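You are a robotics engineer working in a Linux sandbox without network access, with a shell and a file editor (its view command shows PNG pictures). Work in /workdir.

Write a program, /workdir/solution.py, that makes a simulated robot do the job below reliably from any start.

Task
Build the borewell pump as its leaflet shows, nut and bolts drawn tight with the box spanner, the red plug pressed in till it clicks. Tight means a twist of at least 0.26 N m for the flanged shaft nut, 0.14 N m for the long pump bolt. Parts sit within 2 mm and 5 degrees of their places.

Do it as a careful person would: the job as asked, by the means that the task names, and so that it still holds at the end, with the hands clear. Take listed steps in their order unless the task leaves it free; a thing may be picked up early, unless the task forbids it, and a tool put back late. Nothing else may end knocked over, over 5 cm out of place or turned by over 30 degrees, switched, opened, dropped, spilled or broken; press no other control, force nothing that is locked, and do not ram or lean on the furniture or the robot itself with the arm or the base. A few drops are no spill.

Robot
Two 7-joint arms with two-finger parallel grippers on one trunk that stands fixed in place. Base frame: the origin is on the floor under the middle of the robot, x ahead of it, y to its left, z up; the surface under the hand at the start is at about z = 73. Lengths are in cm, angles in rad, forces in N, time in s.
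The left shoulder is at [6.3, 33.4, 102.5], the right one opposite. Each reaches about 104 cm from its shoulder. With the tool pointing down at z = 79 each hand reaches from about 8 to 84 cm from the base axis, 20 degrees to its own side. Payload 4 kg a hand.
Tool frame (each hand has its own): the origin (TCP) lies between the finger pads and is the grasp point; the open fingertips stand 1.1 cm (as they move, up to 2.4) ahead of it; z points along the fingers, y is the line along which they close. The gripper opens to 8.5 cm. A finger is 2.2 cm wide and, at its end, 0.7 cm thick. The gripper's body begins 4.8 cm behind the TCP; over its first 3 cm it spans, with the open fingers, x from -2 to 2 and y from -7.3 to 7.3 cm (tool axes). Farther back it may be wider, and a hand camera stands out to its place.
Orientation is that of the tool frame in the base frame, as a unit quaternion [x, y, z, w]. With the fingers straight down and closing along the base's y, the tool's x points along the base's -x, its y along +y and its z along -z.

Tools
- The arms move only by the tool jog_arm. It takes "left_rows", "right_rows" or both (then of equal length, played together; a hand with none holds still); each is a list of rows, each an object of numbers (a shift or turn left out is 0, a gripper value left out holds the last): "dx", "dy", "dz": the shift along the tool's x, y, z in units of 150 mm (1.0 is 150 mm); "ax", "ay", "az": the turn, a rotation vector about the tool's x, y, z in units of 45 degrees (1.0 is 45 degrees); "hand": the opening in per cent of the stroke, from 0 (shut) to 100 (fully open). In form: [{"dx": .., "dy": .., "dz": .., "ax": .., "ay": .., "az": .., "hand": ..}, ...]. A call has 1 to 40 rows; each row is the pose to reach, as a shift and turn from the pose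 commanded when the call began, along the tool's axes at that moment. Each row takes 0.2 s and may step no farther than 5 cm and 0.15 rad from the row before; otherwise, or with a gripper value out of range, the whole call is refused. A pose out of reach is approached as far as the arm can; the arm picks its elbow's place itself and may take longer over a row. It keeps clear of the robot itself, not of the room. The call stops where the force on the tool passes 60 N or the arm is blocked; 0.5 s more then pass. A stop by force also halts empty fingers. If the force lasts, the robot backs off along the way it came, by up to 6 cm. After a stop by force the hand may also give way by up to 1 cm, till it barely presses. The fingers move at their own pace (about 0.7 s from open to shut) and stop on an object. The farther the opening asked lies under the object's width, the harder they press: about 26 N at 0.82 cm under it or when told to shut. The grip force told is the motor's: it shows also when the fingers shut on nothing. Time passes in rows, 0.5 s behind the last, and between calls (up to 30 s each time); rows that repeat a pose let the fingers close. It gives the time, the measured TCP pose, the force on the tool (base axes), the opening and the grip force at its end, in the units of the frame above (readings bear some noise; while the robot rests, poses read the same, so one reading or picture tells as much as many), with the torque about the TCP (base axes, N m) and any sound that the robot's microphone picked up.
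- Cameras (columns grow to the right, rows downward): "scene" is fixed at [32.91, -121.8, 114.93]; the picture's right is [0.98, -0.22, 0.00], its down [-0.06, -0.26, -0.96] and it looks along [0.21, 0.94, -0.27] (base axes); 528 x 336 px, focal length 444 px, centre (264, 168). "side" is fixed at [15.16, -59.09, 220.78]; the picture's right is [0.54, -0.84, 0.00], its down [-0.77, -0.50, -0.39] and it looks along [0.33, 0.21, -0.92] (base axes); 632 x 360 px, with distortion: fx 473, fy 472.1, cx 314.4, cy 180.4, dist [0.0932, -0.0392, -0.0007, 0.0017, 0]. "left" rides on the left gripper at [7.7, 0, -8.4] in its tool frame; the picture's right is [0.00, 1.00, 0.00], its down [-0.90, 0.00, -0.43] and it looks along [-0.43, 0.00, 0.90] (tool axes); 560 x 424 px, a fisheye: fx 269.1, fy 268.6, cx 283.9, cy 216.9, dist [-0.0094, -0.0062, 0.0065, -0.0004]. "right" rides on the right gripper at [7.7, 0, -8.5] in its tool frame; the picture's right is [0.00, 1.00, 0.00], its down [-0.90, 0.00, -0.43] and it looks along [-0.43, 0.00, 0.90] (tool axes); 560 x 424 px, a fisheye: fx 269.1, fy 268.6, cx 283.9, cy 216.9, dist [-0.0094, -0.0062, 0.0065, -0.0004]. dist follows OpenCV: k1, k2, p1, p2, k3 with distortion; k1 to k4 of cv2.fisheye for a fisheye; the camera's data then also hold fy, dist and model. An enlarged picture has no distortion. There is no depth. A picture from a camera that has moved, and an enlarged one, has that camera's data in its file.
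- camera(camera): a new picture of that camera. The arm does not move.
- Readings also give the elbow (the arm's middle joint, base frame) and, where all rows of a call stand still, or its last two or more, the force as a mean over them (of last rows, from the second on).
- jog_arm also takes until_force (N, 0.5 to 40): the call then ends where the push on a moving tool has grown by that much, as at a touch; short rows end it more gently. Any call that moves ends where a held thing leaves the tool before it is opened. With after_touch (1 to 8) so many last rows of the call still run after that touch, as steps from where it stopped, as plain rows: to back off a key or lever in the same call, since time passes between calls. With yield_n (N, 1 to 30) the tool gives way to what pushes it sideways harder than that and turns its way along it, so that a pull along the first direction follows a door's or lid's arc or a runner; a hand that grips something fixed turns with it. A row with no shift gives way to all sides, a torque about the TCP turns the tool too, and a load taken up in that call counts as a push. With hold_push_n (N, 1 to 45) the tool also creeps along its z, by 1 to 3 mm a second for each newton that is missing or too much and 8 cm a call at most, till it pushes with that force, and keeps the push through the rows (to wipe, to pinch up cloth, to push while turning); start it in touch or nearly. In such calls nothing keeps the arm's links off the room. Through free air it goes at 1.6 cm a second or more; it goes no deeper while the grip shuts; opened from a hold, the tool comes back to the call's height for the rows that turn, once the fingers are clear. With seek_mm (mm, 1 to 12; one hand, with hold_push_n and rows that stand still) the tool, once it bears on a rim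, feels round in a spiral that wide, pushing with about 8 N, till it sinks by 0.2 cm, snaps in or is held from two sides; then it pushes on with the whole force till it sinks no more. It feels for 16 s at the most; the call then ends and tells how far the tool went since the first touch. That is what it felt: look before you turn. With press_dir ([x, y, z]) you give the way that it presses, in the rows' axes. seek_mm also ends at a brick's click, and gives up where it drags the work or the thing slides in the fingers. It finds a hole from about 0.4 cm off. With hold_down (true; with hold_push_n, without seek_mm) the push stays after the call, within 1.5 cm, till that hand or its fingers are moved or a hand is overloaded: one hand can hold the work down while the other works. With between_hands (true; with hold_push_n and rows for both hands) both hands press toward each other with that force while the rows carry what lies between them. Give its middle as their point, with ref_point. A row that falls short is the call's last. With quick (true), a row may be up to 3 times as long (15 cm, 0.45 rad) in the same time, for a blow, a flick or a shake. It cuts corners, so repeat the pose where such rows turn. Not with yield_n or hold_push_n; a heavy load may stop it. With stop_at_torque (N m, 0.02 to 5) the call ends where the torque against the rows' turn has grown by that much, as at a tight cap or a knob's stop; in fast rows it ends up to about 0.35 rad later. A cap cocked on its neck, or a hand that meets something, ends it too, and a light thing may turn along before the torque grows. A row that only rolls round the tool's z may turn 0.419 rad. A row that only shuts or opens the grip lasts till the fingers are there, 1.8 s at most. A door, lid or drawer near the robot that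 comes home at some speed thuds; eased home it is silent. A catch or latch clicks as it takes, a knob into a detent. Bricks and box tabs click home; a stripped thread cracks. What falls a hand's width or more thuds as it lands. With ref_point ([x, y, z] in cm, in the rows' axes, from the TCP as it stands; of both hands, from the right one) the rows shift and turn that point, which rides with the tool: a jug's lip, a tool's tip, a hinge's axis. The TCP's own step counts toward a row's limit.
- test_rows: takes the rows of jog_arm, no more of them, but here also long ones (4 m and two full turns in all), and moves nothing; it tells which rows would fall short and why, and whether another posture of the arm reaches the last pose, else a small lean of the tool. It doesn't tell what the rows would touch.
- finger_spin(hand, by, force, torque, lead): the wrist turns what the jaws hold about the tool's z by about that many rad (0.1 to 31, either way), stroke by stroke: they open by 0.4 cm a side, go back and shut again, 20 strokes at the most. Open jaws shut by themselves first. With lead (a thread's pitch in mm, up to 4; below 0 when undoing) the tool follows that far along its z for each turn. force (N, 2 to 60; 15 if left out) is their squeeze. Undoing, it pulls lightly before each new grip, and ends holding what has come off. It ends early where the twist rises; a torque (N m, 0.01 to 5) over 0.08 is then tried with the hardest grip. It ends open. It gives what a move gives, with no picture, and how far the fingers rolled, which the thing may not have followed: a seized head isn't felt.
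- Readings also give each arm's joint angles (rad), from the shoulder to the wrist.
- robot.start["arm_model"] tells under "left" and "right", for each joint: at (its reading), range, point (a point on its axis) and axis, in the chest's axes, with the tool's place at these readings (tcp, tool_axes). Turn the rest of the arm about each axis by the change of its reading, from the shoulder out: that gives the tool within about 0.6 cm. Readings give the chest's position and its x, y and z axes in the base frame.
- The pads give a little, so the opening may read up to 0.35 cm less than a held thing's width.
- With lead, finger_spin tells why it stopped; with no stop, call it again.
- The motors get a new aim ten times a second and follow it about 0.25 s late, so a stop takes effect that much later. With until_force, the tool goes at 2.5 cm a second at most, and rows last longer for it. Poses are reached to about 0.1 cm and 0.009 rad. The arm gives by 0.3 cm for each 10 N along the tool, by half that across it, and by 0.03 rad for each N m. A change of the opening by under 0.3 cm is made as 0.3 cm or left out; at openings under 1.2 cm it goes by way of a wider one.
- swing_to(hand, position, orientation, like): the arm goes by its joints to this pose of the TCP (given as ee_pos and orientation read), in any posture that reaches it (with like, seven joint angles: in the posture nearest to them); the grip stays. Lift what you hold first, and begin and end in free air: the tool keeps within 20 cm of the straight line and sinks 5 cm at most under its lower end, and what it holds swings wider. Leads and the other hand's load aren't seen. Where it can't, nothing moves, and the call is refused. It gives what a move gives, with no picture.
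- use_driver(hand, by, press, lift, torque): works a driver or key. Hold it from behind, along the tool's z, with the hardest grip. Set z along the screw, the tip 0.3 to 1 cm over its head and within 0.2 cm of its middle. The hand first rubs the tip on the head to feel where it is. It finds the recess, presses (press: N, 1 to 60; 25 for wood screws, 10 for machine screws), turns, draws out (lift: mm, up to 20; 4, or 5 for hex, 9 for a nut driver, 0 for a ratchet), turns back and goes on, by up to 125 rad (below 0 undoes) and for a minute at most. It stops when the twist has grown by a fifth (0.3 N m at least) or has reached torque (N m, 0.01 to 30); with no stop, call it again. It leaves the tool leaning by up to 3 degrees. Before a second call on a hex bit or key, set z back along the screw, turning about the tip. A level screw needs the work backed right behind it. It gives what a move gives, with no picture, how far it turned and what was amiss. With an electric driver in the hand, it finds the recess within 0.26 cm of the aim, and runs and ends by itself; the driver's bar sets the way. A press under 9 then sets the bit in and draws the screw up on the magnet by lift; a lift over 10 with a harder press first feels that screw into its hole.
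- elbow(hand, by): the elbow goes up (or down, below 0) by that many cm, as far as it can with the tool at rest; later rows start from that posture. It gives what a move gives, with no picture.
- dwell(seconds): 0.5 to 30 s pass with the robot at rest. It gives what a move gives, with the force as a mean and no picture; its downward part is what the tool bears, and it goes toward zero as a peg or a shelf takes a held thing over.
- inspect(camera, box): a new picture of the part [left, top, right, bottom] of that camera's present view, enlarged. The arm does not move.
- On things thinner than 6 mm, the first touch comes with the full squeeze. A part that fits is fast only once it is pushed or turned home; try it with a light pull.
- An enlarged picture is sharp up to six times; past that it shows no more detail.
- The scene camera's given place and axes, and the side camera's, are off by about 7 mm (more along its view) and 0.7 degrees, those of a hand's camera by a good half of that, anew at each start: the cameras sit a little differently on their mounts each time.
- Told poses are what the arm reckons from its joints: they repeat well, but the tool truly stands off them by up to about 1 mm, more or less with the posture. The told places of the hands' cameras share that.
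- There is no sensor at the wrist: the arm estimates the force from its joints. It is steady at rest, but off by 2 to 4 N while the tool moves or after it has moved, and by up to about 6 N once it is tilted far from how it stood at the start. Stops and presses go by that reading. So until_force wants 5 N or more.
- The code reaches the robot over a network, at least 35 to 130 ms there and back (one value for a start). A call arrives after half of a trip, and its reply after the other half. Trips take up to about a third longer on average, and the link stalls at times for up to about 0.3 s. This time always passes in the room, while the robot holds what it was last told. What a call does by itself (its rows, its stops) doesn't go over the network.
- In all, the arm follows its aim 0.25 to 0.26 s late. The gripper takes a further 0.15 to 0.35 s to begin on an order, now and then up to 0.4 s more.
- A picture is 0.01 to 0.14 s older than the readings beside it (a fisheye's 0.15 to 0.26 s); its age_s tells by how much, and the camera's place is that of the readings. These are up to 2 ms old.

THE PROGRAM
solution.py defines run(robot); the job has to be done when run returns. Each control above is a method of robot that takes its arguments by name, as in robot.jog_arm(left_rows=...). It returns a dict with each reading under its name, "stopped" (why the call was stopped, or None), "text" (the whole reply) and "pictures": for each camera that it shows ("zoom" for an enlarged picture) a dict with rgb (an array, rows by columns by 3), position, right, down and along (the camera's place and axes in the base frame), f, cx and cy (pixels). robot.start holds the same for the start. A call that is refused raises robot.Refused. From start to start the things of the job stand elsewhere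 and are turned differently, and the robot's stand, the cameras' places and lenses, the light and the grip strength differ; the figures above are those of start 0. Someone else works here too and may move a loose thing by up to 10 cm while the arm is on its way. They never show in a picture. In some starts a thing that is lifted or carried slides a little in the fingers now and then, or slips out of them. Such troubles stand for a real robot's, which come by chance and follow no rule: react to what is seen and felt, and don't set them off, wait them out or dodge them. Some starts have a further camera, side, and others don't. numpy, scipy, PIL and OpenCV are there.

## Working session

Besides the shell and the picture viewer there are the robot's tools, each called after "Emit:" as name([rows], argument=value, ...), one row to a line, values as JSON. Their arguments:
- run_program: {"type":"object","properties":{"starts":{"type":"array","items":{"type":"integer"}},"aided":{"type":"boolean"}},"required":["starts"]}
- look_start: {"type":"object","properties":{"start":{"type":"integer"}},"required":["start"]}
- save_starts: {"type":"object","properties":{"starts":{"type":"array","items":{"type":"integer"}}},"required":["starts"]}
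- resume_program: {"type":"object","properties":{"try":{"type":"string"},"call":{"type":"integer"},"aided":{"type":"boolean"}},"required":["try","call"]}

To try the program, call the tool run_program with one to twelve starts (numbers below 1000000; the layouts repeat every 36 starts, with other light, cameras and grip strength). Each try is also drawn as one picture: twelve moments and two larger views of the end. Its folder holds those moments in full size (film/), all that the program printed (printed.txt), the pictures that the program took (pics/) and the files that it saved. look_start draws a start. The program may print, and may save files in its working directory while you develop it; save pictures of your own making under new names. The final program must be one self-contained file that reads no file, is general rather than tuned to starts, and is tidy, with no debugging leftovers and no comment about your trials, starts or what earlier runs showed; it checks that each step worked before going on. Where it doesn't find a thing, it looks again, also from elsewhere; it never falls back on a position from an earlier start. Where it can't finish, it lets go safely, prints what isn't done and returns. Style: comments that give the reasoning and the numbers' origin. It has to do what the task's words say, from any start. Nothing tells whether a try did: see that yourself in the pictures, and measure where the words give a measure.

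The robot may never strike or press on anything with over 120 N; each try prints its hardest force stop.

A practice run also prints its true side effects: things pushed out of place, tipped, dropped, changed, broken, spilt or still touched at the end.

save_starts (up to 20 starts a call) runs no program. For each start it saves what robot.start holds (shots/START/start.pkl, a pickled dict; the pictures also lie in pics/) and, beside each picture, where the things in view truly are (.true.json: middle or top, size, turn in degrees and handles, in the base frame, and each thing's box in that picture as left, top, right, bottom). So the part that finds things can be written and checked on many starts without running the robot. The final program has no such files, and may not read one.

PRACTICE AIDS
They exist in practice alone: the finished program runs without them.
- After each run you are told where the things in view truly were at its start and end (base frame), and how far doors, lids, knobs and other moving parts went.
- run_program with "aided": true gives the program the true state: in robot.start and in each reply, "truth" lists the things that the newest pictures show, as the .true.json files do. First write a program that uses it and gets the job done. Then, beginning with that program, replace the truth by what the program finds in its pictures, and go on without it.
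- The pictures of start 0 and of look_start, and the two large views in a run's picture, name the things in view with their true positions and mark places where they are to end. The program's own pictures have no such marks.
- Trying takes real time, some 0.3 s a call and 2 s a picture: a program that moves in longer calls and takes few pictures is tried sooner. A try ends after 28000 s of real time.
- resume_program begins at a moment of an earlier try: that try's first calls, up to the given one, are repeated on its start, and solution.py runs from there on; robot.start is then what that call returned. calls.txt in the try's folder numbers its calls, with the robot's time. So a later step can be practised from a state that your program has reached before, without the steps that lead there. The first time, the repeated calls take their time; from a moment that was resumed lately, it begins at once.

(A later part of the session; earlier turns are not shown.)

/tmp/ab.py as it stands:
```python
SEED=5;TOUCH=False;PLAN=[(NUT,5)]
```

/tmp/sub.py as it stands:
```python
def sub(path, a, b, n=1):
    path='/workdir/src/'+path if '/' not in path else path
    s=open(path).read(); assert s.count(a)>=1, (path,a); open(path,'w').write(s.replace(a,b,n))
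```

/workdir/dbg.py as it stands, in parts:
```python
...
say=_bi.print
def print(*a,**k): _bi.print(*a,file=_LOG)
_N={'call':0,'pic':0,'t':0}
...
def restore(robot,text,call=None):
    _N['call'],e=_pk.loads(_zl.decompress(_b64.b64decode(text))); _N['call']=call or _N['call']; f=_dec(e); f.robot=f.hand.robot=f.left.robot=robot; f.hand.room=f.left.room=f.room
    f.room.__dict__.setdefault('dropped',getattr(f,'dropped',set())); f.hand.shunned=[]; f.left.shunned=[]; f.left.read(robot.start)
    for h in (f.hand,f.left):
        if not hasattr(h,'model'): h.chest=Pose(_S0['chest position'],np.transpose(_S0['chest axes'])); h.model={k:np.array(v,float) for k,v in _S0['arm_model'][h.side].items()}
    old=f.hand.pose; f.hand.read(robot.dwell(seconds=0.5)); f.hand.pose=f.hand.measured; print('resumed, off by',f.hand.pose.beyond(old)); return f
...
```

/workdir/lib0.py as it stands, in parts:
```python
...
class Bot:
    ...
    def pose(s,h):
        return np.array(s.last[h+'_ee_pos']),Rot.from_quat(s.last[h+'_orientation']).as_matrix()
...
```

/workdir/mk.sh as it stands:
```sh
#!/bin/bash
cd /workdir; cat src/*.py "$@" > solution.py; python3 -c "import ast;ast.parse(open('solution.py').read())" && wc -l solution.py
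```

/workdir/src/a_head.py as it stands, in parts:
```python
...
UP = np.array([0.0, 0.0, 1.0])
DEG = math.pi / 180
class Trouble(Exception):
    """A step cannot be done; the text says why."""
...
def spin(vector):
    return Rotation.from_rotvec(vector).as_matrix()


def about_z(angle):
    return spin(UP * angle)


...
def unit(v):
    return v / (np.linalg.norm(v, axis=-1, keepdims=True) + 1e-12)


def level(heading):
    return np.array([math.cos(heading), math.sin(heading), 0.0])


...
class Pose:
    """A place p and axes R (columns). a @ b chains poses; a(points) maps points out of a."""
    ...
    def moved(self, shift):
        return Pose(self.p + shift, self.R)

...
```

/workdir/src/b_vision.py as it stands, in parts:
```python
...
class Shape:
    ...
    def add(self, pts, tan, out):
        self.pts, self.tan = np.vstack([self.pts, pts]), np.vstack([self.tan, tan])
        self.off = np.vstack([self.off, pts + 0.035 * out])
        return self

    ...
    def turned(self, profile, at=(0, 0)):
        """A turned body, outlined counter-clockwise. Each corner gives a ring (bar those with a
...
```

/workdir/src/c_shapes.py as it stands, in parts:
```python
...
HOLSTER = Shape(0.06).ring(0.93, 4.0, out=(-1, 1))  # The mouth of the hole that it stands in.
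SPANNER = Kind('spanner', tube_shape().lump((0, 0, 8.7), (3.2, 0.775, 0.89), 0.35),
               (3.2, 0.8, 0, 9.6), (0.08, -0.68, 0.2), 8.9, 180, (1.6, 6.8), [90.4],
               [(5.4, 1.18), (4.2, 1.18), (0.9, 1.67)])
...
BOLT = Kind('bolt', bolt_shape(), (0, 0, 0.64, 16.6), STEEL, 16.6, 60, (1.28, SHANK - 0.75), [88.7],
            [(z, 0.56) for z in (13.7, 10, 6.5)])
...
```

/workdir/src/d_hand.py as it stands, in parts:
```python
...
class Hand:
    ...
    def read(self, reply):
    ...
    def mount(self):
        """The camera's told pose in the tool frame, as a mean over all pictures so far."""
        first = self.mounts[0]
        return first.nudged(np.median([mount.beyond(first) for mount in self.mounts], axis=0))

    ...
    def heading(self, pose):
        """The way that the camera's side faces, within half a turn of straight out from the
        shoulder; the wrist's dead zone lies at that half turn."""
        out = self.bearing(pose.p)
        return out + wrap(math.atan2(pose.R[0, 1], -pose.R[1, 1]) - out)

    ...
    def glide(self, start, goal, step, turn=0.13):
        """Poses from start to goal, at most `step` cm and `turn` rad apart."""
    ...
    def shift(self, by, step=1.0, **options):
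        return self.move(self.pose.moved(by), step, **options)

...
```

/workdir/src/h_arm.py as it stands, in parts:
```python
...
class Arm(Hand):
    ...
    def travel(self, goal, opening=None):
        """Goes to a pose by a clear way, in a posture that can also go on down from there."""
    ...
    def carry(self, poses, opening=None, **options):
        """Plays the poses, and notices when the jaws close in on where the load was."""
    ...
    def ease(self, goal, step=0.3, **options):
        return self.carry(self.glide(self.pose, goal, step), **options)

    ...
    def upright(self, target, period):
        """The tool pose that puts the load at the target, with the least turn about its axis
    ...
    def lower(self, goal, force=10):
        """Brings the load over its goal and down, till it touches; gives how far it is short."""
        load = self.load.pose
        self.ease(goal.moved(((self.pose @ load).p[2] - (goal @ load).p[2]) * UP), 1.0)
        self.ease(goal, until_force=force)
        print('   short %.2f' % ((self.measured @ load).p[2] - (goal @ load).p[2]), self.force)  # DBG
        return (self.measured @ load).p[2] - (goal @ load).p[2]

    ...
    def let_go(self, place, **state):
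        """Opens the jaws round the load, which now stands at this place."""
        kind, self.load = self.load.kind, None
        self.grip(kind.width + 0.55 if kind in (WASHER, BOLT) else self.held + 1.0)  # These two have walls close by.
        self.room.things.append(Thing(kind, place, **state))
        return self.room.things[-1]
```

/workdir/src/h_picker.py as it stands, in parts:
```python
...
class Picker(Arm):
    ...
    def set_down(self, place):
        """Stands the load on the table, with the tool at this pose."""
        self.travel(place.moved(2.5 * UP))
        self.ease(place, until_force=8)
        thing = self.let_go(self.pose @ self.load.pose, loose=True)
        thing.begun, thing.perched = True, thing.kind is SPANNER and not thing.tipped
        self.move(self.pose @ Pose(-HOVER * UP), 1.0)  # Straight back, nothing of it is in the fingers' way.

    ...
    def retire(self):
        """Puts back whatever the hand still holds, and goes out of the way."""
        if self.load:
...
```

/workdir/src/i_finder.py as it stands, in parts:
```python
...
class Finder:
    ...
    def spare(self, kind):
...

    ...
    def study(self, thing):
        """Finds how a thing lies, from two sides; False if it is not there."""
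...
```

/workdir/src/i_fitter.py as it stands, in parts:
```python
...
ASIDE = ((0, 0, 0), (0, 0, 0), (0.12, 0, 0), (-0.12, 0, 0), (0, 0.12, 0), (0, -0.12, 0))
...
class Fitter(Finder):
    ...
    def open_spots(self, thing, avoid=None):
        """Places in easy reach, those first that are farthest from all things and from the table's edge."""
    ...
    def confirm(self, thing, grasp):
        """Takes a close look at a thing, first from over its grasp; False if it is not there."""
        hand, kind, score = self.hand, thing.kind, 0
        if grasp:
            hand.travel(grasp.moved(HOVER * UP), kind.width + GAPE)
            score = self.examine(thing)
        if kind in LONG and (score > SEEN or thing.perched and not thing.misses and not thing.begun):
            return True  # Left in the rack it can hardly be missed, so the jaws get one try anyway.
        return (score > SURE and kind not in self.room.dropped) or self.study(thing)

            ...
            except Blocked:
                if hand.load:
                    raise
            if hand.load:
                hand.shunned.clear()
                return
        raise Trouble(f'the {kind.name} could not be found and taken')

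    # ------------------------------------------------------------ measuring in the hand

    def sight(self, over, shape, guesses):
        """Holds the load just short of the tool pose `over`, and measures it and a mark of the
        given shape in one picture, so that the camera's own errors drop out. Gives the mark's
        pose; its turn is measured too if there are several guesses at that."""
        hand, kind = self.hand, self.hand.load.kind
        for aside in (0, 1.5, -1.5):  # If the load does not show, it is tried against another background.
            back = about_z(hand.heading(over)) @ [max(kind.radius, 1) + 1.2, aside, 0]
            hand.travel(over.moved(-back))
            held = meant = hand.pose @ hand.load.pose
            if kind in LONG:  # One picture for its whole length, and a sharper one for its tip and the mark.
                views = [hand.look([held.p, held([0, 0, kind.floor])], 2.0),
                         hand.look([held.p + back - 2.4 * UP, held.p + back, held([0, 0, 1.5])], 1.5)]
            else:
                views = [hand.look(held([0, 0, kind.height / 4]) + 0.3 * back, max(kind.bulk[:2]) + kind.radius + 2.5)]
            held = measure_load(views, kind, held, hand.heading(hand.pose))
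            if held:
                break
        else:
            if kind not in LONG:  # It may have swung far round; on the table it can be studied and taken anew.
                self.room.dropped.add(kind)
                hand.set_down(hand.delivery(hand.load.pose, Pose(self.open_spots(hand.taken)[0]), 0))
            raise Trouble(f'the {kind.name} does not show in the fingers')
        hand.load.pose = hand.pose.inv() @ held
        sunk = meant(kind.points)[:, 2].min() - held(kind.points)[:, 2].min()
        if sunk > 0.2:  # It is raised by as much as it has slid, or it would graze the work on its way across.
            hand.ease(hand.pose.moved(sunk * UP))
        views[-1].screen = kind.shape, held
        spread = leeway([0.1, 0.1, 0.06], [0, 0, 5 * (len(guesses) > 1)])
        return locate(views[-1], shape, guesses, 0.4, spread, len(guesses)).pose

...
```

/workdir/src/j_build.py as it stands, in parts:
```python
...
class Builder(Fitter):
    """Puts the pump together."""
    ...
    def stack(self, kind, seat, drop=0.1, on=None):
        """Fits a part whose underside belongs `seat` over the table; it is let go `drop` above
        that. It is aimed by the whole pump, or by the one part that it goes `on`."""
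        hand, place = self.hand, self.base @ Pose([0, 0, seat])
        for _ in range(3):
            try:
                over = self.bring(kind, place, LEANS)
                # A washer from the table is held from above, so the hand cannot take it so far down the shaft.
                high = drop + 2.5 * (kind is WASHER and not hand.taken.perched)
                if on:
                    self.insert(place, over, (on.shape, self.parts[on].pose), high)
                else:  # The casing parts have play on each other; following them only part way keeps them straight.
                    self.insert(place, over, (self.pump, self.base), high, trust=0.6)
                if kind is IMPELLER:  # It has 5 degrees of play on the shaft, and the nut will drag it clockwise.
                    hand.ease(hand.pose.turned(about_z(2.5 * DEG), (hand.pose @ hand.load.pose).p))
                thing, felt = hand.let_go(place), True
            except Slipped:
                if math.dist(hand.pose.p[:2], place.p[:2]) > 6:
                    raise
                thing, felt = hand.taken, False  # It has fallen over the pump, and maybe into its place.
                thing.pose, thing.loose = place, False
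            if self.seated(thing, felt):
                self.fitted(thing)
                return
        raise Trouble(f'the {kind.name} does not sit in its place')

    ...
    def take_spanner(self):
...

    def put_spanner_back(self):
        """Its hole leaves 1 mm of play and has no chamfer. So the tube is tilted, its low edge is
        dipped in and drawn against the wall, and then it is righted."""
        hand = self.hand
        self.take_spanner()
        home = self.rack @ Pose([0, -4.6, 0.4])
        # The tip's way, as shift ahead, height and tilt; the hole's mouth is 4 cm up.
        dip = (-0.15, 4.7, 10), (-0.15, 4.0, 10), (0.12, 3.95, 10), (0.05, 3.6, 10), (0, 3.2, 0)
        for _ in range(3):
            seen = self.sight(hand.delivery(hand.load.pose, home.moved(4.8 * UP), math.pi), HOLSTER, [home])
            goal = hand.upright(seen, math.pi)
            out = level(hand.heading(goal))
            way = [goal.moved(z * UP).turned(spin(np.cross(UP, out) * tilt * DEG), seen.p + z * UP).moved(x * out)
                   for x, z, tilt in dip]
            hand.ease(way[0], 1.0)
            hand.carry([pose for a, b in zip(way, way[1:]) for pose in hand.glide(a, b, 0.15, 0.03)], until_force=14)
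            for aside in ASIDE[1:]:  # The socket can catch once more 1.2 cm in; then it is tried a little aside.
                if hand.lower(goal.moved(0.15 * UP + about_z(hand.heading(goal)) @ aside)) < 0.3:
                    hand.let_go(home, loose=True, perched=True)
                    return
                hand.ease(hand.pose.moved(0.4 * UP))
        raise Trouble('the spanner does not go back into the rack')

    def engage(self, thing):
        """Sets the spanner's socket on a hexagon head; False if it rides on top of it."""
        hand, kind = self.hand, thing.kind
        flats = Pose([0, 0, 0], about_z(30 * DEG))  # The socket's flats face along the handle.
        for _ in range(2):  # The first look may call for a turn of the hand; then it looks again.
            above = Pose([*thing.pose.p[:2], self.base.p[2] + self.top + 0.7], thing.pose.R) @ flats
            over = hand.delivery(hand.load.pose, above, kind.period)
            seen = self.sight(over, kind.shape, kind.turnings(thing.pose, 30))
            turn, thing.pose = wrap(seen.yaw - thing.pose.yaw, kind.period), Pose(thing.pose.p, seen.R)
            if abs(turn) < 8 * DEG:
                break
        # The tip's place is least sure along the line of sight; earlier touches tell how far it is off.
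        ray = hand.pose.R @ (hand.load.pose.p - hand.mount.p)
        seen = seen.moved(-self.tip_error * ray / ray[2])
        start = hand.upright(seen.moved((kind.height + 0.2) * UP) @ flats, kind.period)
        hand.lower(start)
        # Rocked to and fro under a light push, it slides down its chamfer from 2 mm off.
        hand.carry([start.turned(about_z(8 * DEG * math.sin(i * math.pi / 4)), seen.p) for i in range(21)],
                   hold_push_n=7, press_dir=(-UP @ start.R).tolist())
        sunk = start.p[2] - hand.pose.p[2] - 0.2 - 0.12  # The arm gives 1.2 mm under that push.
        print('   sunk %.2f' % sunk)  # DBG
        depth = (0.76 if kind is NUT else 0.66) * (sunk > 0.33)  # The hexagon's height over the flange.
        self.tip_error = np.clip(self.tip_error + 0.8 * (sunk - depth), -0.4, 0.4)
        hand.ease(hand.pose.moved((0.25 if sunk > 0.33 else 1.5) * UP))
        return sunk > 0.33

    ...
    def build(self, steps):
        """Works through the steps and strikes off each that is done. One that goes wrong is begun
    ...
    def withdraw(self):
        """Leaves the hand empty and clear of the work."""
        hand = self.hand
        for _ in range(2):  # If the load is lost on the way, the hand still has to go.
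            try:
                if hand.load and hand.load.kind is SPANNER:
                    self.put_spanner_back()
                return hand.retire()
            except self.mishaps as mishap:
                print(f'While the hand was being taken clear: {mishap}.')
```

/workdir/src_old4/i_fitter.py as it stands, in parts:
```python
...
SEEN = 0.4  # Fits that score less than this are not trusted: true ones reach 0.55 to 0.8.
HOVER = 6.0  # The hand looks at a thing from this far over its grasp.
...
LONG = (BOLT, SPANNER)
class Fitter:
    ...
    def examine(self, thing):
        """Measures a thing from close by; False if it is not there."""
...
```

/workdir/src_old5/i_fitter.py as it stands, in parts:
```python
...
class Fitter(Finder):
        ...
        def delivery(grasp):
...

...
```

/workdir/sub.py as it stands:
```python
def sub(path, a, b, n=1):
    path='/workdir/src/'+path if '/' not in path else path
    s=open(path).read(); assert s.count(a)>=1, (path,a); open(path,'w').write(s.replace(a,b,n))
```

```bash
cd /workdir; python3 - <<'E'
from sub import sub
sub('i_fitter.py','''        if kind in LONG and (score > SEEN or thing.perched and not thing.misses and not thing.begun):
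            return True  # Left in the rack it can hardly be missed, so the jaws get one try anyway.
''','''        if kind is BOLT and thing.perched and not thing.misses and not thing.begun:
            return True  # Left in the rack it can hardly be missed, so the jaws get one try anyway.
        if kind in LONG and score > SEEN:
            return True
''')
sub('i_fitter.py','''            if kind not in LONG:  # It may have swung far round; on the table it can be studied and taken anew.
                self.room.dropped.add(kind)
                hand.set_down(hand.delivery(hand.load.pose, Pose(self.open_spots(hand.taken)[0]), 0))
            raise''','''            self.lay_aside()  # It may have swung far round; on the table it can be studied and taken anew.
            raise''')
sub('i_fitter.py','''    # ------------------------------------------------------------ measuring in the hand
''','''    def lay_aside(self):
        """Sets the load down in the open, and notes that it may have fallen over there."""
        hand = self.hand
        self.room.dropped.add(hand.load.kind)
        hand.set_down(hand.delivery(hand.load.pose, Pose(self.open_spots(hand.taken)[0]), 0))

    # ------------------------------------------------------------ measuring in the hand
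''')
old=open('src/j_build.py').read()
a=old.index('    def put_spanner_back'); b=old.index('    def engage')
sub('j_build.py',old[a:b],'''    def holster(self, home, nearer):
        """Lowers the spanner into its hole, for a tip that is `nearer` to the camera than it seems;
        False if it sticks. The hole leaves 1 mm of play and has no chamfer. So the tube is tilted,
        its low edge is dipped in and drawn against the wall, and then it is righted."""
        hand = self.hand
        seen = self.sight(hand.delivery(hand.load.pose, home.moved(4.8 * UP), math.pi), HOLSTER, [home])
        hand.load.pose = hand.load.pose.moved(nearer * unit(hand.mount.p - hand.load.pose.p))
        goal = hand.upright(seen, math.pi)
        out = level(hand.heading(goal))
        # The tip's way, as shift ahead, height and tilt; the hole's mouth is 4 cm up.
        dip = (-0.15, 4.7, 10), (-0.15, 4.0, 10), (0.12, 3.95, 10), (0.05, 3.6, 10), (0, 3.2, 0)
        way = [goal.moved(z * UP).turned(spin(np.cross(UP, out) * tilt * DEG), seen.p + z * UP).moved(x * out)
               for x, z, tilt in dip]
        hand.ease(way[0], 1.0)
        hand.carry([pose for a, b in zip(way, way[1:]) for pose in hand.glide(a, b, 0.15, 0.03)], until_force=14)
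        for aside in ASIDE[1:]:  # The socket can catch once more 1.2 cm in; then it is tried a little aside.
            short = hand.lower(goal.moved(0.15 * UP + about_z(hand.heading(goal)) @ aside))
            if short < 0.3:
                return True
            hand.ease(hand.pose.moved(0.4 * UP))
            if short > 3.15:  # It is still on top of the rack, where more pushes would only swing it in the fingers.
                break
        return False

    def put_spanner_back(self):
        home = self.rack @ Pose([0, -4.6, 0.4])
        for nearer in (0, 0.25, -0.25):  # One picture tells least well how far off the tip is.
            self.take_spanner()
            if self.holster(home, nearer):
                spanner = self.hand.let_go(home, loose=True, perched=True)
                self.hand.shift(HOVER * UP)
                if (self.examine(spanner) > SEEN or self.study(spanner)) and math.dist(spanner.pose.p, home.p) < 0.7:
                    return
                spanner.begun = True
        raise Trouble('the spanner does not go back into the rack')

''')
sub('j_build.py','''        for _ in range(2):  # If the load is lost on the way, the hand still has to go.
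            try:
                if hand.load and hand.load.kind is SPANNER:
                    self.put_spanner_back()
                return hand.retire()
''','''        for attempt in range(3):  # Whatever becomes of the load, the hand still has to go.
            try:
                if hand.load and hand.load.kind is SPANNER and not attempt:
                    self.put_spanner_back()
                elif hand.load and attempt < 2:
                    self.lay_aside()
                return hand.retire()
''')
E
cat ex14.py; cat rs.sh; cat ex4.py
```

```text
@guarded
def run(robot):
    f=restore(robot,_CK); f.hand.load=None
    f.build(f.steps()[_A:_B]); f.withdraw(); say('DONE')
#!/bin/bash
# rs.sh RUN CALL extra.py : builds a solution that resumes from that checkpoint
cd /workdir; d=$(ls -d runs/$(printf %03d ${1%%.*})_*$( [[ $1 == *.* ]] && echo start${1##*.}) | head -1)
echo "_CK='$(cat $d/ck$2.txt)'" > /tmp/ck.py; ./mk.sh dbg.py /tmp/ck.py $3; echo $d

_run=run
@guarded
def run(robot):
    _run(robot); say(open('log.txt').read().strip().split('\n')[-1][:150])
```

```bash
cd /workdir; cat > ex15.py <<'E'

@guarded
def run(robot):
    global measure_load
    f=restore(robot,_CK); hand=f.hand; home=f.rack@Pose([0,-4.6,0.4]); real=Builder.holster; ml=measure_load
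    def cycle(name):
        c=_N['call']; f.build([(name,f.put_spanner_back)]); say(name,'ok',_N['call']-c,f.spare(SPANNER)[0].pose.p-home.p)
    cycle('plain')
    for bias in (-0.55,0.6,-0.35,0.35):
        n=[0]
        def holster(s,h,nearer):
            n[0]+=1; return real(s,h,bias if n[0]==1 else nearer)
        Builder.holster=holster; cycle('bias %.2f'%bias); say('  tries',n[0])
    Builder.holster=real
    n=[0]
    def blind(*a):
        n[0]+=1; return None if n[0]<=3 else ml(*a)
    measure_load=blind; cycle('blind'); measure_load=ml
    n=[0]
    def beside(s,h,nearer):
        n[0]+=1
        if n[0]>1: return real(s,h,nearer)
        p=hand.delivery(hand.load.pose,home.moved(4.8*UP),math.pi); hand.travel(p); way=unit((hand.shoulder-home.p)*[1,1,0])
        g=p.moved(way*4.6-4.8*UP).turned(spin(np.cross(UP,way)*-22*DEG),home.p+way*4.6); hand.ease(g.moved(5*UP),1.0); hand.ease(g.moved(-0.3*UP),until_force=6); return True
    Builder.holster=beside; cycle('beside')
    f.withdraw(); say('DONE')
E
./rs.sh 77.29 554 ex15.py
```

```text
2415 solution.py
runs/077_start29
```

Emit:
resume_program(try="077_start29", call=554)

```text
start 29: the program ran to its end; ended at 1634 s after 237 calls; force stops 0; side effects: bw spanner is still touched; picture: runs/078_start29/film.png
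truly, at the start (base frame, cm): fibre thrust washer middle [63.7, -3.8, 74.7], turned -90.0 degrees; black stage impeller middle [33.8, -32.4, 74.0], turned -145.0 degrees; cream diffuser bowl middle [39.8, -19.3, 74.2], turned -14.0 degrees; black stage impeller middle [71.5, -15.9, 74.0], turned 149.0 degrees; cream diffuser bowl middle [59.3, -64.9, 74.2], turned 70.0 degrees; black stage impeller middle [62.5, 10.5, 74.0], turned -158.0 degrees; cream diffuser bowl middle [48.3, -30.5, 74.2], turned 30.0 degrees; black stage impeller middle [39.9, -3.7, 74.0], turned -54.0 degrees; cream diffuser bowl middle [37.4, -65.5, 74.2], turned -23.0 degrees; bronze shaft sleeve middle [51.4, 16.0, 73.6], turned 117.0 degrees; grey valve body middle [69.0, -26.4, 74.9], turned -14.0 degrees; blue valve poppet middle [32.0, -16.7, 74.3], turned 121.0 degrees; brass discharge head middle [61.9, -49.3, 75.1], turned -69.0 degrees; flanged shaft nut middle [63.7, -8.5, 74.7], turned -90.0 degrees; long pump bolt middle [71.8, 4.5, 81.7], turned -90.0 degrees; long pump bolt middle [72.2, 0.4, 81.7], turned -90.0 degrees
truly, at the end (base frame, cm): fibre thrust washer middle [57.5, -25.0, 77.4], turned -79.0 degrees; black stage impeller middle [57.5, -25.0, 78.6], turned -150.0 degrees; cream diffuser bowl middle [57.5, -25.0, 78.8], turned -60.0 degrees; black stage impeller middle [57.5, -25.0, 82.6], turned 149.0 degrees; cream diffuser bowl middle [57.6, -25.0, 84.8], turned 108.0 degrees; black stage impeller middle [57.5, -25.0, 84.6], turned -153.0 degrees; cream diffuser bowl middle [57.5, -25.0, 80.8], turned 75.0 degrees; black stage impeller middle [57.5, -25.0, 80.6], turned -92.0 degrees; cream diffuser bowl middle [57.5, -25.0, 82.8], turned 32.0 degrees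; bronze shaft sleeve middle [57.6, -25.0, 86.2], turned 72.0 degrees; grey valve body middle [69.0, -26.4, 74.9], turned -14.0 degrees; blue valve poppet middle [32.0, -16.7, 74.3], turned 121.0 degrees; brass discharge head middle [61.9, -49.3, 75.1], turned -69.0 degrees; flanged shaft nut middle [57.5, -25.0, 87.3], turned -116.0 degrees; long pump bolt middle [71.8, 4.5, 81.7], turned -90.0 degrees; long pump bolt middle [72.2, 0.4, 81.7], turned -90.0 degrees
plain ok 36 [-0.183 -0.109  0.   ]
bias -0.55 ok 33 [ 0.032 -0.087  0.   ]
  tries 2
bias 0.60 ok 45 [-0.005 -0.089  0.   ]
  tries 3
bias -0.35 ok 28 [ 0.057 -0.119  0.   ]
  tries 1
bias 0.35 ok 47 [-0.059 -0.024  0.   ]
  tries 3
EXC KeyError("local variable ''self'' is not defined")
```

```bash
cd /workdir; grep -vE "^  #[0-9]+ t[0-9]|^   plan" runs/078_start29/log.txt | cut -c1-110 | head -90
```

```text
resumed, off by [-0.06   0.04  -0.29  -0.001  0.    -0.003]
  #559 held SPANNER 0.78 d [-0.07 -0.05  0.18 -0.39 -1.04  0.05] sd [0.03 0.   0.04 0.11 0.3  4.92]
  #561 sight HOLE 0.82 d [-0.01 -0.1   0.06  0.    0.    0.  ] sd [0.03 0.01 0.04 0.   0.   0.  ]
   OFF [ 0.201  0.07   1.031  0.002 -0.016 -0.   ] [ 0.187  0.906 -0.586  1.325  1.082  0.768  1.944] ['time_s
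   short 3.95 [ 0.6 -0.9  0. ]
  #570 held SPANNER 0.79 d [-0.41 -0.    0.23 -0.04  3.13 -2.55] sd [0.03 0.   0.03 0.24 0.29 3.99]
  #572 sight HOLE 0.82 d [-0.03 -0.11  0.05  0.    0.    0.  ] sd [0.02 0.01 0.04 0.   0.   0.  ]
   short 4.10 [ 0.1 -0.5  1.4]
  #581 held SPANNER 0.78 d [-0.49 -0.04 -0.   -0.26  4.89  0.7 ] sd [0.03 0.   0.03 0.29 0.31 3.18]
  #583 sight HOLE 0.79 d [-0.02 -0.09  0.07  0.    0.    0.  ] sd [0.03 0.01 0.04 0.   0.   0.  ]
   short -0.04 [-0.4 -0.9  0.9]
  #591 examine SPANNER 0.80 d [-0.3  -0.11  0.08  0.18  0.85  2.17] sd [0.08 0.02 0.03 0.13 0.31 0.12]
== plain at call 591 t 1349
  #595 examine SPANNER 0.82 d [ 0.18  0.01 -0.02  0.2  -0.83 -0.05] sd [0.09 0.06 0.04 0.4  0.37 0.12]
  #603 held SPANNER 0.80 d [-0.13 -0.04  0.18  0.06 -0.92 -0.08] sd [0.03 0.   0.03 0.11 0.29 4.91]
  #605 sight HOLE 0.80 d [-0.02 -0.1   0.06  0.    0.    0.  ] sd [0.03 0.01 0.04 0.   0.   0.  ]
   OFF [ 0.126  0.058  0.601  0.002 -0.004 -0.001] [ 0.258  0.874 -0.452  1.318  0.937  0.73   2.018] ['time_s
   short 3.46 [ 0.7 -1.9  2.2]
  #614 held SPANNER 0.73 d [-0.63 -0.01  0.08 -0.18  5.57  2.06] sd [0.03 0.   0.04 0.3  0.32 3.08]
  #616 sight HOLE 0.80 d [-0.01 -0.08  0.06  0.    0.    0.  ] sd [0.03 0.01 0.04 0.   0.   0.  ]
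   short 0.01 [-0.6 -0.1  1.7]
  #624 examine SPANNER 0.81 d [ 0.07 -0.09 -0.03  0.22 -0.15 -1.8 ] sd [0.08 0.03 0.03 0.2  0.33 0.11]
== bias -0.55 at call 624 t 1400
  #628 examine SPANNER 0.84 d [ 0.03  0.02 -0.05  0.06 -0.04 -0.02] sd [0.08 0.06 0.03 0.39 0.36 0.11]
  #636 held SPANNER 0.73 d [ 0.19  0.02 -0.22  0.25  0.75  0.33] sd [0.03 0.   0.04 0.12 0.33 4.89]
  #638 sight HOLE 0.80 d [-0.02 -0.09  0.06  0.    0.    0.  ] sd [0.03 0.01 0.04 0.   0.   0.  ]
   OFF [ 0.239  0.143  1.061 -0.002 -0.016  0.009] [ 0.319  0.852 -0.342  1.353  0.922  0.654  1.99 ] ['time_s
   short 3.98 [ 1.  -3.  -0.6]
  #648 held SPANNER 0.82 d [-0.28 -0.05  0.21 -0.2   1.14 -1.41] sd [0.03 0.   0.03 0.11 0.29 4.89]
  #650 sight HOLE 0.80 d [-0.02 -0.08  0.07  0.    0.    0.  ] sd [0.03 0.01 0.04 0.   0.   0.  ]
   OFF [ 0.31   0.077  1.179  0.    -0.017 -0.006] [ 0.337  0.846 -0.298  1.375  0.93   0.602  1.972] ['time_s
   short 3.90 [ 0.2 -1.   0.7]
  #659 held SPANNER 0.81 d [ 0.03 -0.02  0.2  -0.19  1.21 -1.68] sd [0.03 0.   0.03 0.12 0.32 4.84]
  #661 sight HOLE 0.81 d [-0.   -0.1   0.07  0.    0.    0.  ] sd [0.03 0.01 0.04 0.   0.   0.  ]
   short -0.01 [ 0.8 -1.5  0.7]
  #669 examine SPANNER 0.82 d [ 0.04 -0.09 -0.03  0.28 -0.05  2.52] sd [0.08 0.03 0.03 0.21 0.34 0.11]
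== bias 0.60 at call 669 t 1467
  #673 examine SPANNER 0.84 d [ 0.07  0.01 -0.04  0.1  -0.07 -0.03] sd [0.08 0.05 0.03 0.34 0.35 0.11]
  #681 held SPANNER 0.81 d [-0.14  0.02  0.18  0.46 -0.91 -0.19] sd [0.03 0.   0.04 0.11 0.29 4.93]
  #683 sight HOLE 0.83 d [-0.04 -0.11  0.04  0.    0.    0.  ] sd [0.03 0.   0.04 0.   0.   0.  ]
   short 2.58 [ 0.1 -2.   0.2]
   short 2.68 [ 1.4 -2.   2.7]
   short 0.02 [-0.5 -2.2 -0.7]
  #697 examine SPANNER 0.84 d [ 0.08 -0.12 -0.02  0.38 -0.11  0.68] sd [0.09 0.12 0.04 0.72 0.37 0.12]
== bias -0.35 at call 697 t 1508
  #701 examine SPANNER 0.85 d [ 0.04  0.01 -0.03  0.05 -0.06 -0.03] sd [0.08 0.06 0.03 0.39 0.36 0.11]
  #709 held SPANNER 0.80 d [-0.25 -0.05  0.16 -0.   -0.44  0.34] sd [0.03 0.   0.04 0.11 0.29 4.94]
  #711 sight HOLE 0.81 d [-0.01 -0.09  0.06  0.    0.    0.  ] sd [0.03 0.01 0.04 0.   0.   0.  ]
   short 4.22 [ 0.4 -1.1  1.1]
  #720 held SPANNER 0.77 d [-0.28 -0.06 -0.14 -0.51  3.79 -2.56] sd [0.03 0.   0.04 0.27 0.3  3.52]
  #722 sight HOLE 0.79 d [-0.02 -0.09  0.07  0.    0.    0.  ] sd [0.02 0.01 0.04 0.   0.   0.  ]
   OFF [ 0.314  0.081  1.176  0.003 -0.021 -0.   ] [ 0.356  0.826 -0.244  1.421  0.937  0.52   1.96 ] ['time_s
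   short 4.03 [ 0.3 -1.6  0.3]
  #731 held SPANNER 0.80 d [-0.02 -0.02  0.21 -0.2   1.58  1.63] sd [0.03 0.   0.03 0.16 0.32 4.65]
  #733 sight HOLE 0.79 d [-0.03 -0.08  0.06  0.    0.    0.  ] sd [0.03 0.01 0.04 0.   0.   0.  ]
   short 2.62 [ 0.3 -0.2  0.7]
   short 0.02 [ 0.  -1.6  1.1]
  #744 examine SPANNER 0.83 d [-0.   -0.02 -0.04  0.09 -0.24  1.01] sd [0.08 0.03 0.03 0.18 0.33 0.11]
== bias 0.35 at call 744 t 1577
  #748 examine SPANNER 0.85 d [ 0.05  0.01 -0.02  0.1   0.18  0.02] sd [0.09 0.11 0.04 0.7  0.39 0.11]
AGAIN Traceback (most recent call last):
  File "solution.py", line 2253, in build
    steps[0][1]()
    ~~~~~~~~~~~^^
  File "solution.py", line 2151, in put_spanner_back
    if self.holster(home, nearer):
       ~~~~~~~~~~~~^^^^^^^^^^^^^^
  File "solution.py", line 2128, in holster
    seen = self.sight(hand.delivery(hand.load.pose, home.moved(4.8 * UP), math.pi), HOLSTER, [home])
  File "solution.py", line 1943, in sight
    raise Trouble(f'the {kind.name} does not show in the fingers')
<run_path>.Trouble: the spanner does not show in the fingers
 the spanner does not show in the fingers [50.339 -2.393 87.911]
  #781 examine SPANNER 0.70 d [ 0.08  0.   -0.02  0.34  0.06  0.12] sd [0.02 0.01 0.03 0.07 0.1  0.12]
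Traceback (most recent call last):
  File "solution.py", line 2385, in run
    try: fn(_Spy(robot))
         ~~^^^^^^^^^^^^^
  File "solution.py", line 2407, in run
    measure_load=blind; cycle('blind'); measure_load=ml
                        ~~~~~^^^^^^^^^
  File "solution.py", line 2396, in cycle
    c=_N['call']; f.build([(name,f.put_spanner_back)]); say(name,'ok',_N['call']-c,f.spare(SPANNER)[0].pose.p-
                  ~~~~~~~^^^^^^^^^^^^^^^^^^^^^^^^^^^^^
  File "solution.py", line 2253, in build
    steps[0][1]()
    ~~~~~~~~~~~^^
  File "solution.py", line 2151, in put_spanner_back
    if self.holster(home, nearer):
       ~~~~~~~~~~~~^^^^^^^^^^^^^^
```

```bash
cd /workdir; python3 - <<'E'
from sub import sub
sub('j_build.py','''    def holster(self, home, nearer):
        """Lowers the spanner into its hole, for a tip that is `nearer` to the camera than it seems;
        False if it sticks. The hole leaves 1 mm of play and has no chamfer. So the tube is tilted,
        its low edge is dipped in and drawn against the wall, and then it is righted."""
''','''    def holster(self, home):
        """Lowers the spanner into its hole; False if it sticks. The hole leaves 1 mm of play and has
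        no chamfer. So the tube is tilted, its low edge is dipped in and drawn against the wall,
        and then it is righted."""
''')
sub('j_build.py','''        hand.load.pose = hand.load.pose.moved(nearer * unit(hand.mount.p - hand.load.pose.p))
''','''        # The picture leaves the tip 2 mm unsure along the line of sight; a touch beside the hole settles that.
        beside, ray = hand.upright(seen @ Pose([0, -2, 4.0]), math.pi), hand.load.pose.p - hand.mount.p
        hand.ease(beside.moved(0.7 * UP), 1.0)
        hand.ease(beside.moved(-0.7 * UP), 0.1, until_force=7)
        print('   touch %.2f' % (beside.p[2] - hand.measured.p[2]), hand.force)  # DBG
        hand.load.pose = hand.load.pose.moved(ray * (beside.p[2] - hand.measured.p[2]) / (beside.R @ ray)[2])
        hand.ease(hand.pose.moved(0.7 * UP))
''')
sub('j_build.py','''        for nearer in (0, 0.25, -0.25):  # One picture tells least well how far off the tip is.
            self.take_spanner()
            if self.holster(home, nearer):
''','''        for _ in range(3):
            self.take_spanner()
            if self.holster(home):
''')
E
cat > ex15.py <<'E'

@guarded
def run(robot):
    global measure_load
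    f=restore(robot,_CK); hand=f.hand; home=f.rack@Pose([0,-4.6,0.4]); real=Builder.holster; ml=measure_load
    def cycle(name):
        c=_N['call']; f.build([(name,f.put_spanner_back)]); say(name,'ok',_N['call']-c,f.spare(SPANNER)[0].pose.p-home.p)
    for i in range(_REPS): cycle('plain')
    n=[0]
    def blind(*a):
        self=f; n[0]+=1; return None if n[0]<=3 else ml(*a)
    measure_load=blind; cycle('blind'); measure_load=ml
    n=[0]
    def beside(self,h):
        n[0]+=1
        if n[0]>1: return real(self,h)
        p=hand.delivery(hand.load.pose,home.moved(4.8*UP),math.pi); hand.travel(p); way=-home.R[:,0]*np.sign(home.R[0,0])
        g=p.moved(way*4.6-4.8*UP).turned(spin(np.cross(UP,way)*-22*DEG),home.p+way*4.6); hand.ease(g.moved(5*UP),1.0); hand.ease(g.moved(-0.3*UP),until_force=6); return True
    Builder.holster=beside; cycle('beside')
    f.withdraw(); say('DONE')
E
echo "_REPS=6" > /tmp/ab.py; ./rs.sh 77.29 554 "/tmp/ab.py ex15.py"
```

```text
2416 solution.py
runs/077_start29
```

Emit:
resume_program(try="077_start29", call=554)

```text
start 29: the program ran to its end; ended at 1757 s after 284 calls; force stops 0; side effects: none; picture: runs/079_start29/film.png
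truly, at the start (base frame, cm): fibre thrust washer middle [63.7, -3.8, 74.7], turned -90.0 degrees; black stage impeller middle [33.8, -32.4, 74.0], turned -145.0 degrees; cream diffuser bowl middle [39.8, -19.3, 74.2], turned -14.0 degrees; black stage impeller middle [71.5, -15.9, 74.0], turned 149.0 degrees; cream diffuser bowl middle [59.3, -64.9, 74.2], turned 70.0 degrees; black stage impeller middle [62.5, 10.5, 74.0], turned -158.0 degrees; cream diffuser bowl middle [48.3, -30.5, 74.2], turned 30.0 degrees; black stage impeller middle [39.9, -3.7, 74.0], turned -54.0 degrees; cream diffuser bowl middle [37.4, -65.5, 74.2], turned -23.0 degrees; bronze shaft sleeve middle [51.4, 16.0, 73.6], turned 117.0 degrees; grey valve body middle [69.0, -26.4, 74.9], turned -14.0 degrees; blue valve poppet middle [32.0, -16.7, 74.3], turned 121.0 degrees; brass discharge head middle [61.9, -49.3, 75.1], turned -69.0 degrees; flanged shaft nut middle [63.7, -8.5, 74.7], turned -90.0 degrees; long pump bolt middle [71.8, 4.5, 81.7], turned -90.0 degrees; long pump bolt middle [72.2, 0.4, 81.7], turned -90.0 degrees
truly, at the end (base frame, cm): cream diffuser bowl middle [57.5, -25.0, 78.8], turned -60.0 degrees; cream diffuser bowl middle [57.6, -25.0, 84.8], turned 108.0 degrees; black stage impeller middle [57.5, -25.0, 84.6], turned -153.0 degrees; cream diffuser bowl middle [57.5, -25.0, 80.8], turned 75.0 degrees; cream diffuser bowl middle [57.5, -25.0, 82.8], turned 32.0 degrees; bronze shaft sleeve middle [57.6, -25.0, 86.2], turned 72.0 degrees; grey valve body middle [69.0, -26.4, 74.9], turned -14.0 degrees; blue valve poppet middle [32.0, -16.7, 74.3], turned 121.0 degrees; brass discharge head middle [61.9, -49.3, 75.1], turned -69.0 degrees; flanged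 shaft nut middle [57.5, -25.0, 87.3], turned -116.0 degrees; long pump bolt middle [71.8, 4.5, 81.7], turned -90.0 degrees; long pump bolt middle [72.2, 0.4, 81.7], turned -90.0 degrees; red dust plug middle [53.1, -39.0, 73.9], turned -12.0 degrees
plain ok 17 [ 0.027 -0.038  0.   ]
plain ok 25 [-0.005 -0.087  0.   ]
plain ok 25 [ 0.02  -0.105  0.   ]
plain ok 25 [ 0.03  -0.094  0.   ]
plain ok 26 [-0.038 -0.035  0.   ]
plain ok 39 [-0.013  0.004  0.   ]
blind ok 58 [ 0.041 -0.085  0.   ]
beside ok 66 [-0.016 -0.143  0.   ]
DONE
```

```bash
cd /workdir; grep -vE "^  #[0-9]+ t[0-9]|^   plan|sight HOLE|^  File|^    " runs/079_start29/log.txt | cut -c1-130 | head -90
```

```text
resumed, off by [-0.06   0.04  -0.29  -0.001  0.    -0.003]
  #559 held SPANNER 0.81 d [-0.08 -0.1   0.17 -0.66 -0.95  1.13] sd [0.03 0.   0.04 0.11 0.29 4.93]
   touch -0.29 [ 0.2 -1.2  2.8]
   short -0.06 [-0.7 -1.5  0.5]
  #572 examine SPANNER 0.82 d [ 0.08 -0.04 -0.05  0.25 -0.09 -0.62] sd [0.09 0.11 0.04 0.72 0.38 0.12]
== plain at call 572 t 1322
  #576 examine SPANNER 0.84 d [ 0.04  0.02 -0.04  0.13  0.1   0.03] sd [0.09 0.11 0.04 0.7  0.39 0.12]
  #584 held SPANNER 0.71 d [ 0.14 -0.04 -0.18 -0.21  0.74  0.21] sd [0.03 0.   0.04 0.12 0.31 4.94]
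   touch -0.08 [ 0.  -1.5  2.2]
   short -0.08 [ 1.2 -1.   0.4]
  #597 examine SPANNER 0.84 d [ 0.02 -0.09 -0.03  0.24 -0.1  -0.21] sd [0.09 0.11 0.04 0.7  0.39 0.12]
== plain at call 597 t 1360
  #601 examine SPANNER 0.84 d [ 0.06 -0.01 -0.04  0.06 -0.09 -0.05] sd [0.08 0.07 0.03 0.43 0.36 0.11]
  #609 held SPANNER 0.80 d [-0.12 -0.    0.23  0.29 -0.73  0.86] sd [0.03 0.   0.03 0.12 0.3  4.87]
   touch -0.26 [-0.1 -0.8  2.1]
   short -0.05 [-0.1 -0.7  0.6]
  #622 examine SPANNER 0.83 d [ 0.05 -0.11 -0.03  0.21 -0.08 -1.12] sd [0.09 0.06 0.04 0.37 0.36 0.12]
== plain at call 622 t 1399
  #626 examine SPANNER 0.84 d [ 0.06  0.   -0.04  0.01 -0.09  0.04] sd [0.08 0.07 0.03 0.47 0.36 0.11]
  #634 held SPANNER 0.79 d [-0.24 -0.05  0.14 -0.03 -0.23  0.04] sd [0.03 0.   0.04 0.1  0.29 4.94]
   touch -0.27 [ 0.3 -1.2  1.9]
   short -0.05 [-1.1  0.   0. ]
  #647 examine SPANNER 0.82 d [ 0.07 -0.09 -0.04  0.35 -0.14  0.47] sd [0.09 0.08 0.04 0.47 0.37 0.12]
== plain at call 647 t 1438
  #651 examine SPANNER 0.83 d [ 0.05  0.03 -0.04  0.06  0.    0.  ] sd [0.09 0.07 0.03 0.44 0.37 0.11]
  #659 held SPANNER 0.72 d [ 0.14 -0.06 -0.25 -0.17  1.2   1.36] sd [0.03 0.   0.04 0.12 0.34 4.88]
   touch 0.15 [-1.1 -0.9  5.2]
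   short 0.05 [-1.3 -1.5  0.6]
  #673 examine SPANNER 0.83 d [ 0.03 -0.04 -0.06  0.28 -0.16 -1.48] sd [0.08 0.05 0.03 0.29 0.36 0.12]
== plain at call 673 t 1481
  #677 examine SPANNER 0.84 d [ 0.07  0.01 -0.04  0.09  0.09  0.01] sd [0.09 0.11 0.04 0.7  0.4  0.12]
  #685 held SPANNER 0.81 d [-0.13  0.01  0.22  0.37 -0.83  0.7 ] sd [0.03 0.   0.03 0.11 0.29 4.91]
   touch -0.28 [-0.3 -0.3  0.9]
   OFF [ 0.103 -0.019  0.67  -0.001  0.002 -0.002] [ 0.244  0.892 -0.497  1.3    0.981  0.773  1.988] ['time_s: 1512.2', 'left_ee_
   short 3.56 [-1.2 -1.8  3.1]
  #699 held SPANNER 0.78 d [-1.21 -0.06  0.54 -0.37  7.32  1.35] sd [0.02 0.   0.03 0.33 0.3  2.51]
   touch -0.26 [-0.9 -1.6  2.4]
   short -0.03 [-0.5 -2.   1.2]
  #712 examine SPANNER 0.80 d [ 0.06  0.   -0.05  0.29 -0.11 -2.09] sd [0.08 0.03 0.03 0.18 0.32 0.12]
== plain at call 712 t 1541
  #716 examine SPANNER 0.84 d [ 0.09  0.01 -0.04  0.01 -0.07  0.02] sd [0.08 0.06 0.03 0.35 0.36 0.11]
AGAIN Traceback (most recent call last):
<run_path>.Trouble: the spanner does not show in the fingers
 the spanner does not show in the fingers [49.683 -2.44  87.656]
  #749 examine SPANNER 0.73 d [-0.06 -0.04  0.    0.33  0.09  0.11] sd [0.02 0.01 0.03 0.06 0.1  0.12]
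  #757 held SPANNER 0.67 d [ 0.1   0.04 -0.11  0.29  0.3  -0.01] sd [0.03 0.   0.05 0.12 0.29 5.  ]
   OFF [ 0.11   0.014  0.607 -0.005  0.005  0.001] [ 0.188  0.939 -0.538  1.134  0.754  0.941  2.286] ['time_s: 1606.4', 'left_ee_
   touch 0.09 [-1.1 -2.1  6.3]
   OFF [-0.132 -0.09  -0.618  0.    -0.003 -0.002] [ 0.304  0.831 -0.375  1.403  0.944  0.663  1.953] ['time_s: 1609.0', 'left_ee_
   short 0.03 [-1.1 -2.1 -0.2]
  #770 examine SPANNER 0.83 d [ 0.05 -0.08 -0.01  0.28  0.04  0.24] sd [0.09 0.11 0.04 0.7  0.44 0.12]
== blind at call 770 t 1622
  #774 examine SPANNER 0.84 d [ 0.06 -0.   -0.05 -0.07 -0.17 -0.01] sd [0.08 0.05 0.03 0.34 0.36 0.11]
  #786 examine SPANNER 0.25 d [-0.5  -0.35 -0.04  0.67 -0.59 -6.53] sd [0.13 0.04 0.06 0.27 0.7  0.23]
  #790,794 trace spanner 0.50 tilt 42 mid [68.45 -6.12 77.18] low 0.05 axis [ 0.66 -0.01  0.75]
  #798,802 trace spanner 0.76 tilt 43 mid [68.4  -6.59 77.57] low 0.49 axis [0.68 0.02 0.74]
   turn right spanner tilt 43 -> 0 lean -5 -> 38 head 2 turn 90 at [53.124 -3.692] drop 0.0
  #815 examine SPANNER 0.69 d [-0.32  0.53 -0.02  0.3  -0.03  0.9 ] sd [0.01 0.02 0.03 0.09 0.07 0.12]
  #823 held SPANNER 0.67 d [ 0.02  0.02 -0.15  0.11  0.57 -0.89] sd [0.03 0.   0.05 0.13 0.29 4.97]
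   touch 0.08 [-1.2 -2.2 -0.1]
   short -0.01 [ 0.4 -1.4  0.8]
  #836 examine SPANNER 0.82 d [ 0.01 -0.14 -0.02  0.33  0.05  0.85] sd [0.09 0.11 0.04 0.7  0.44 0.12]
== beside at call 836 t 1748
```

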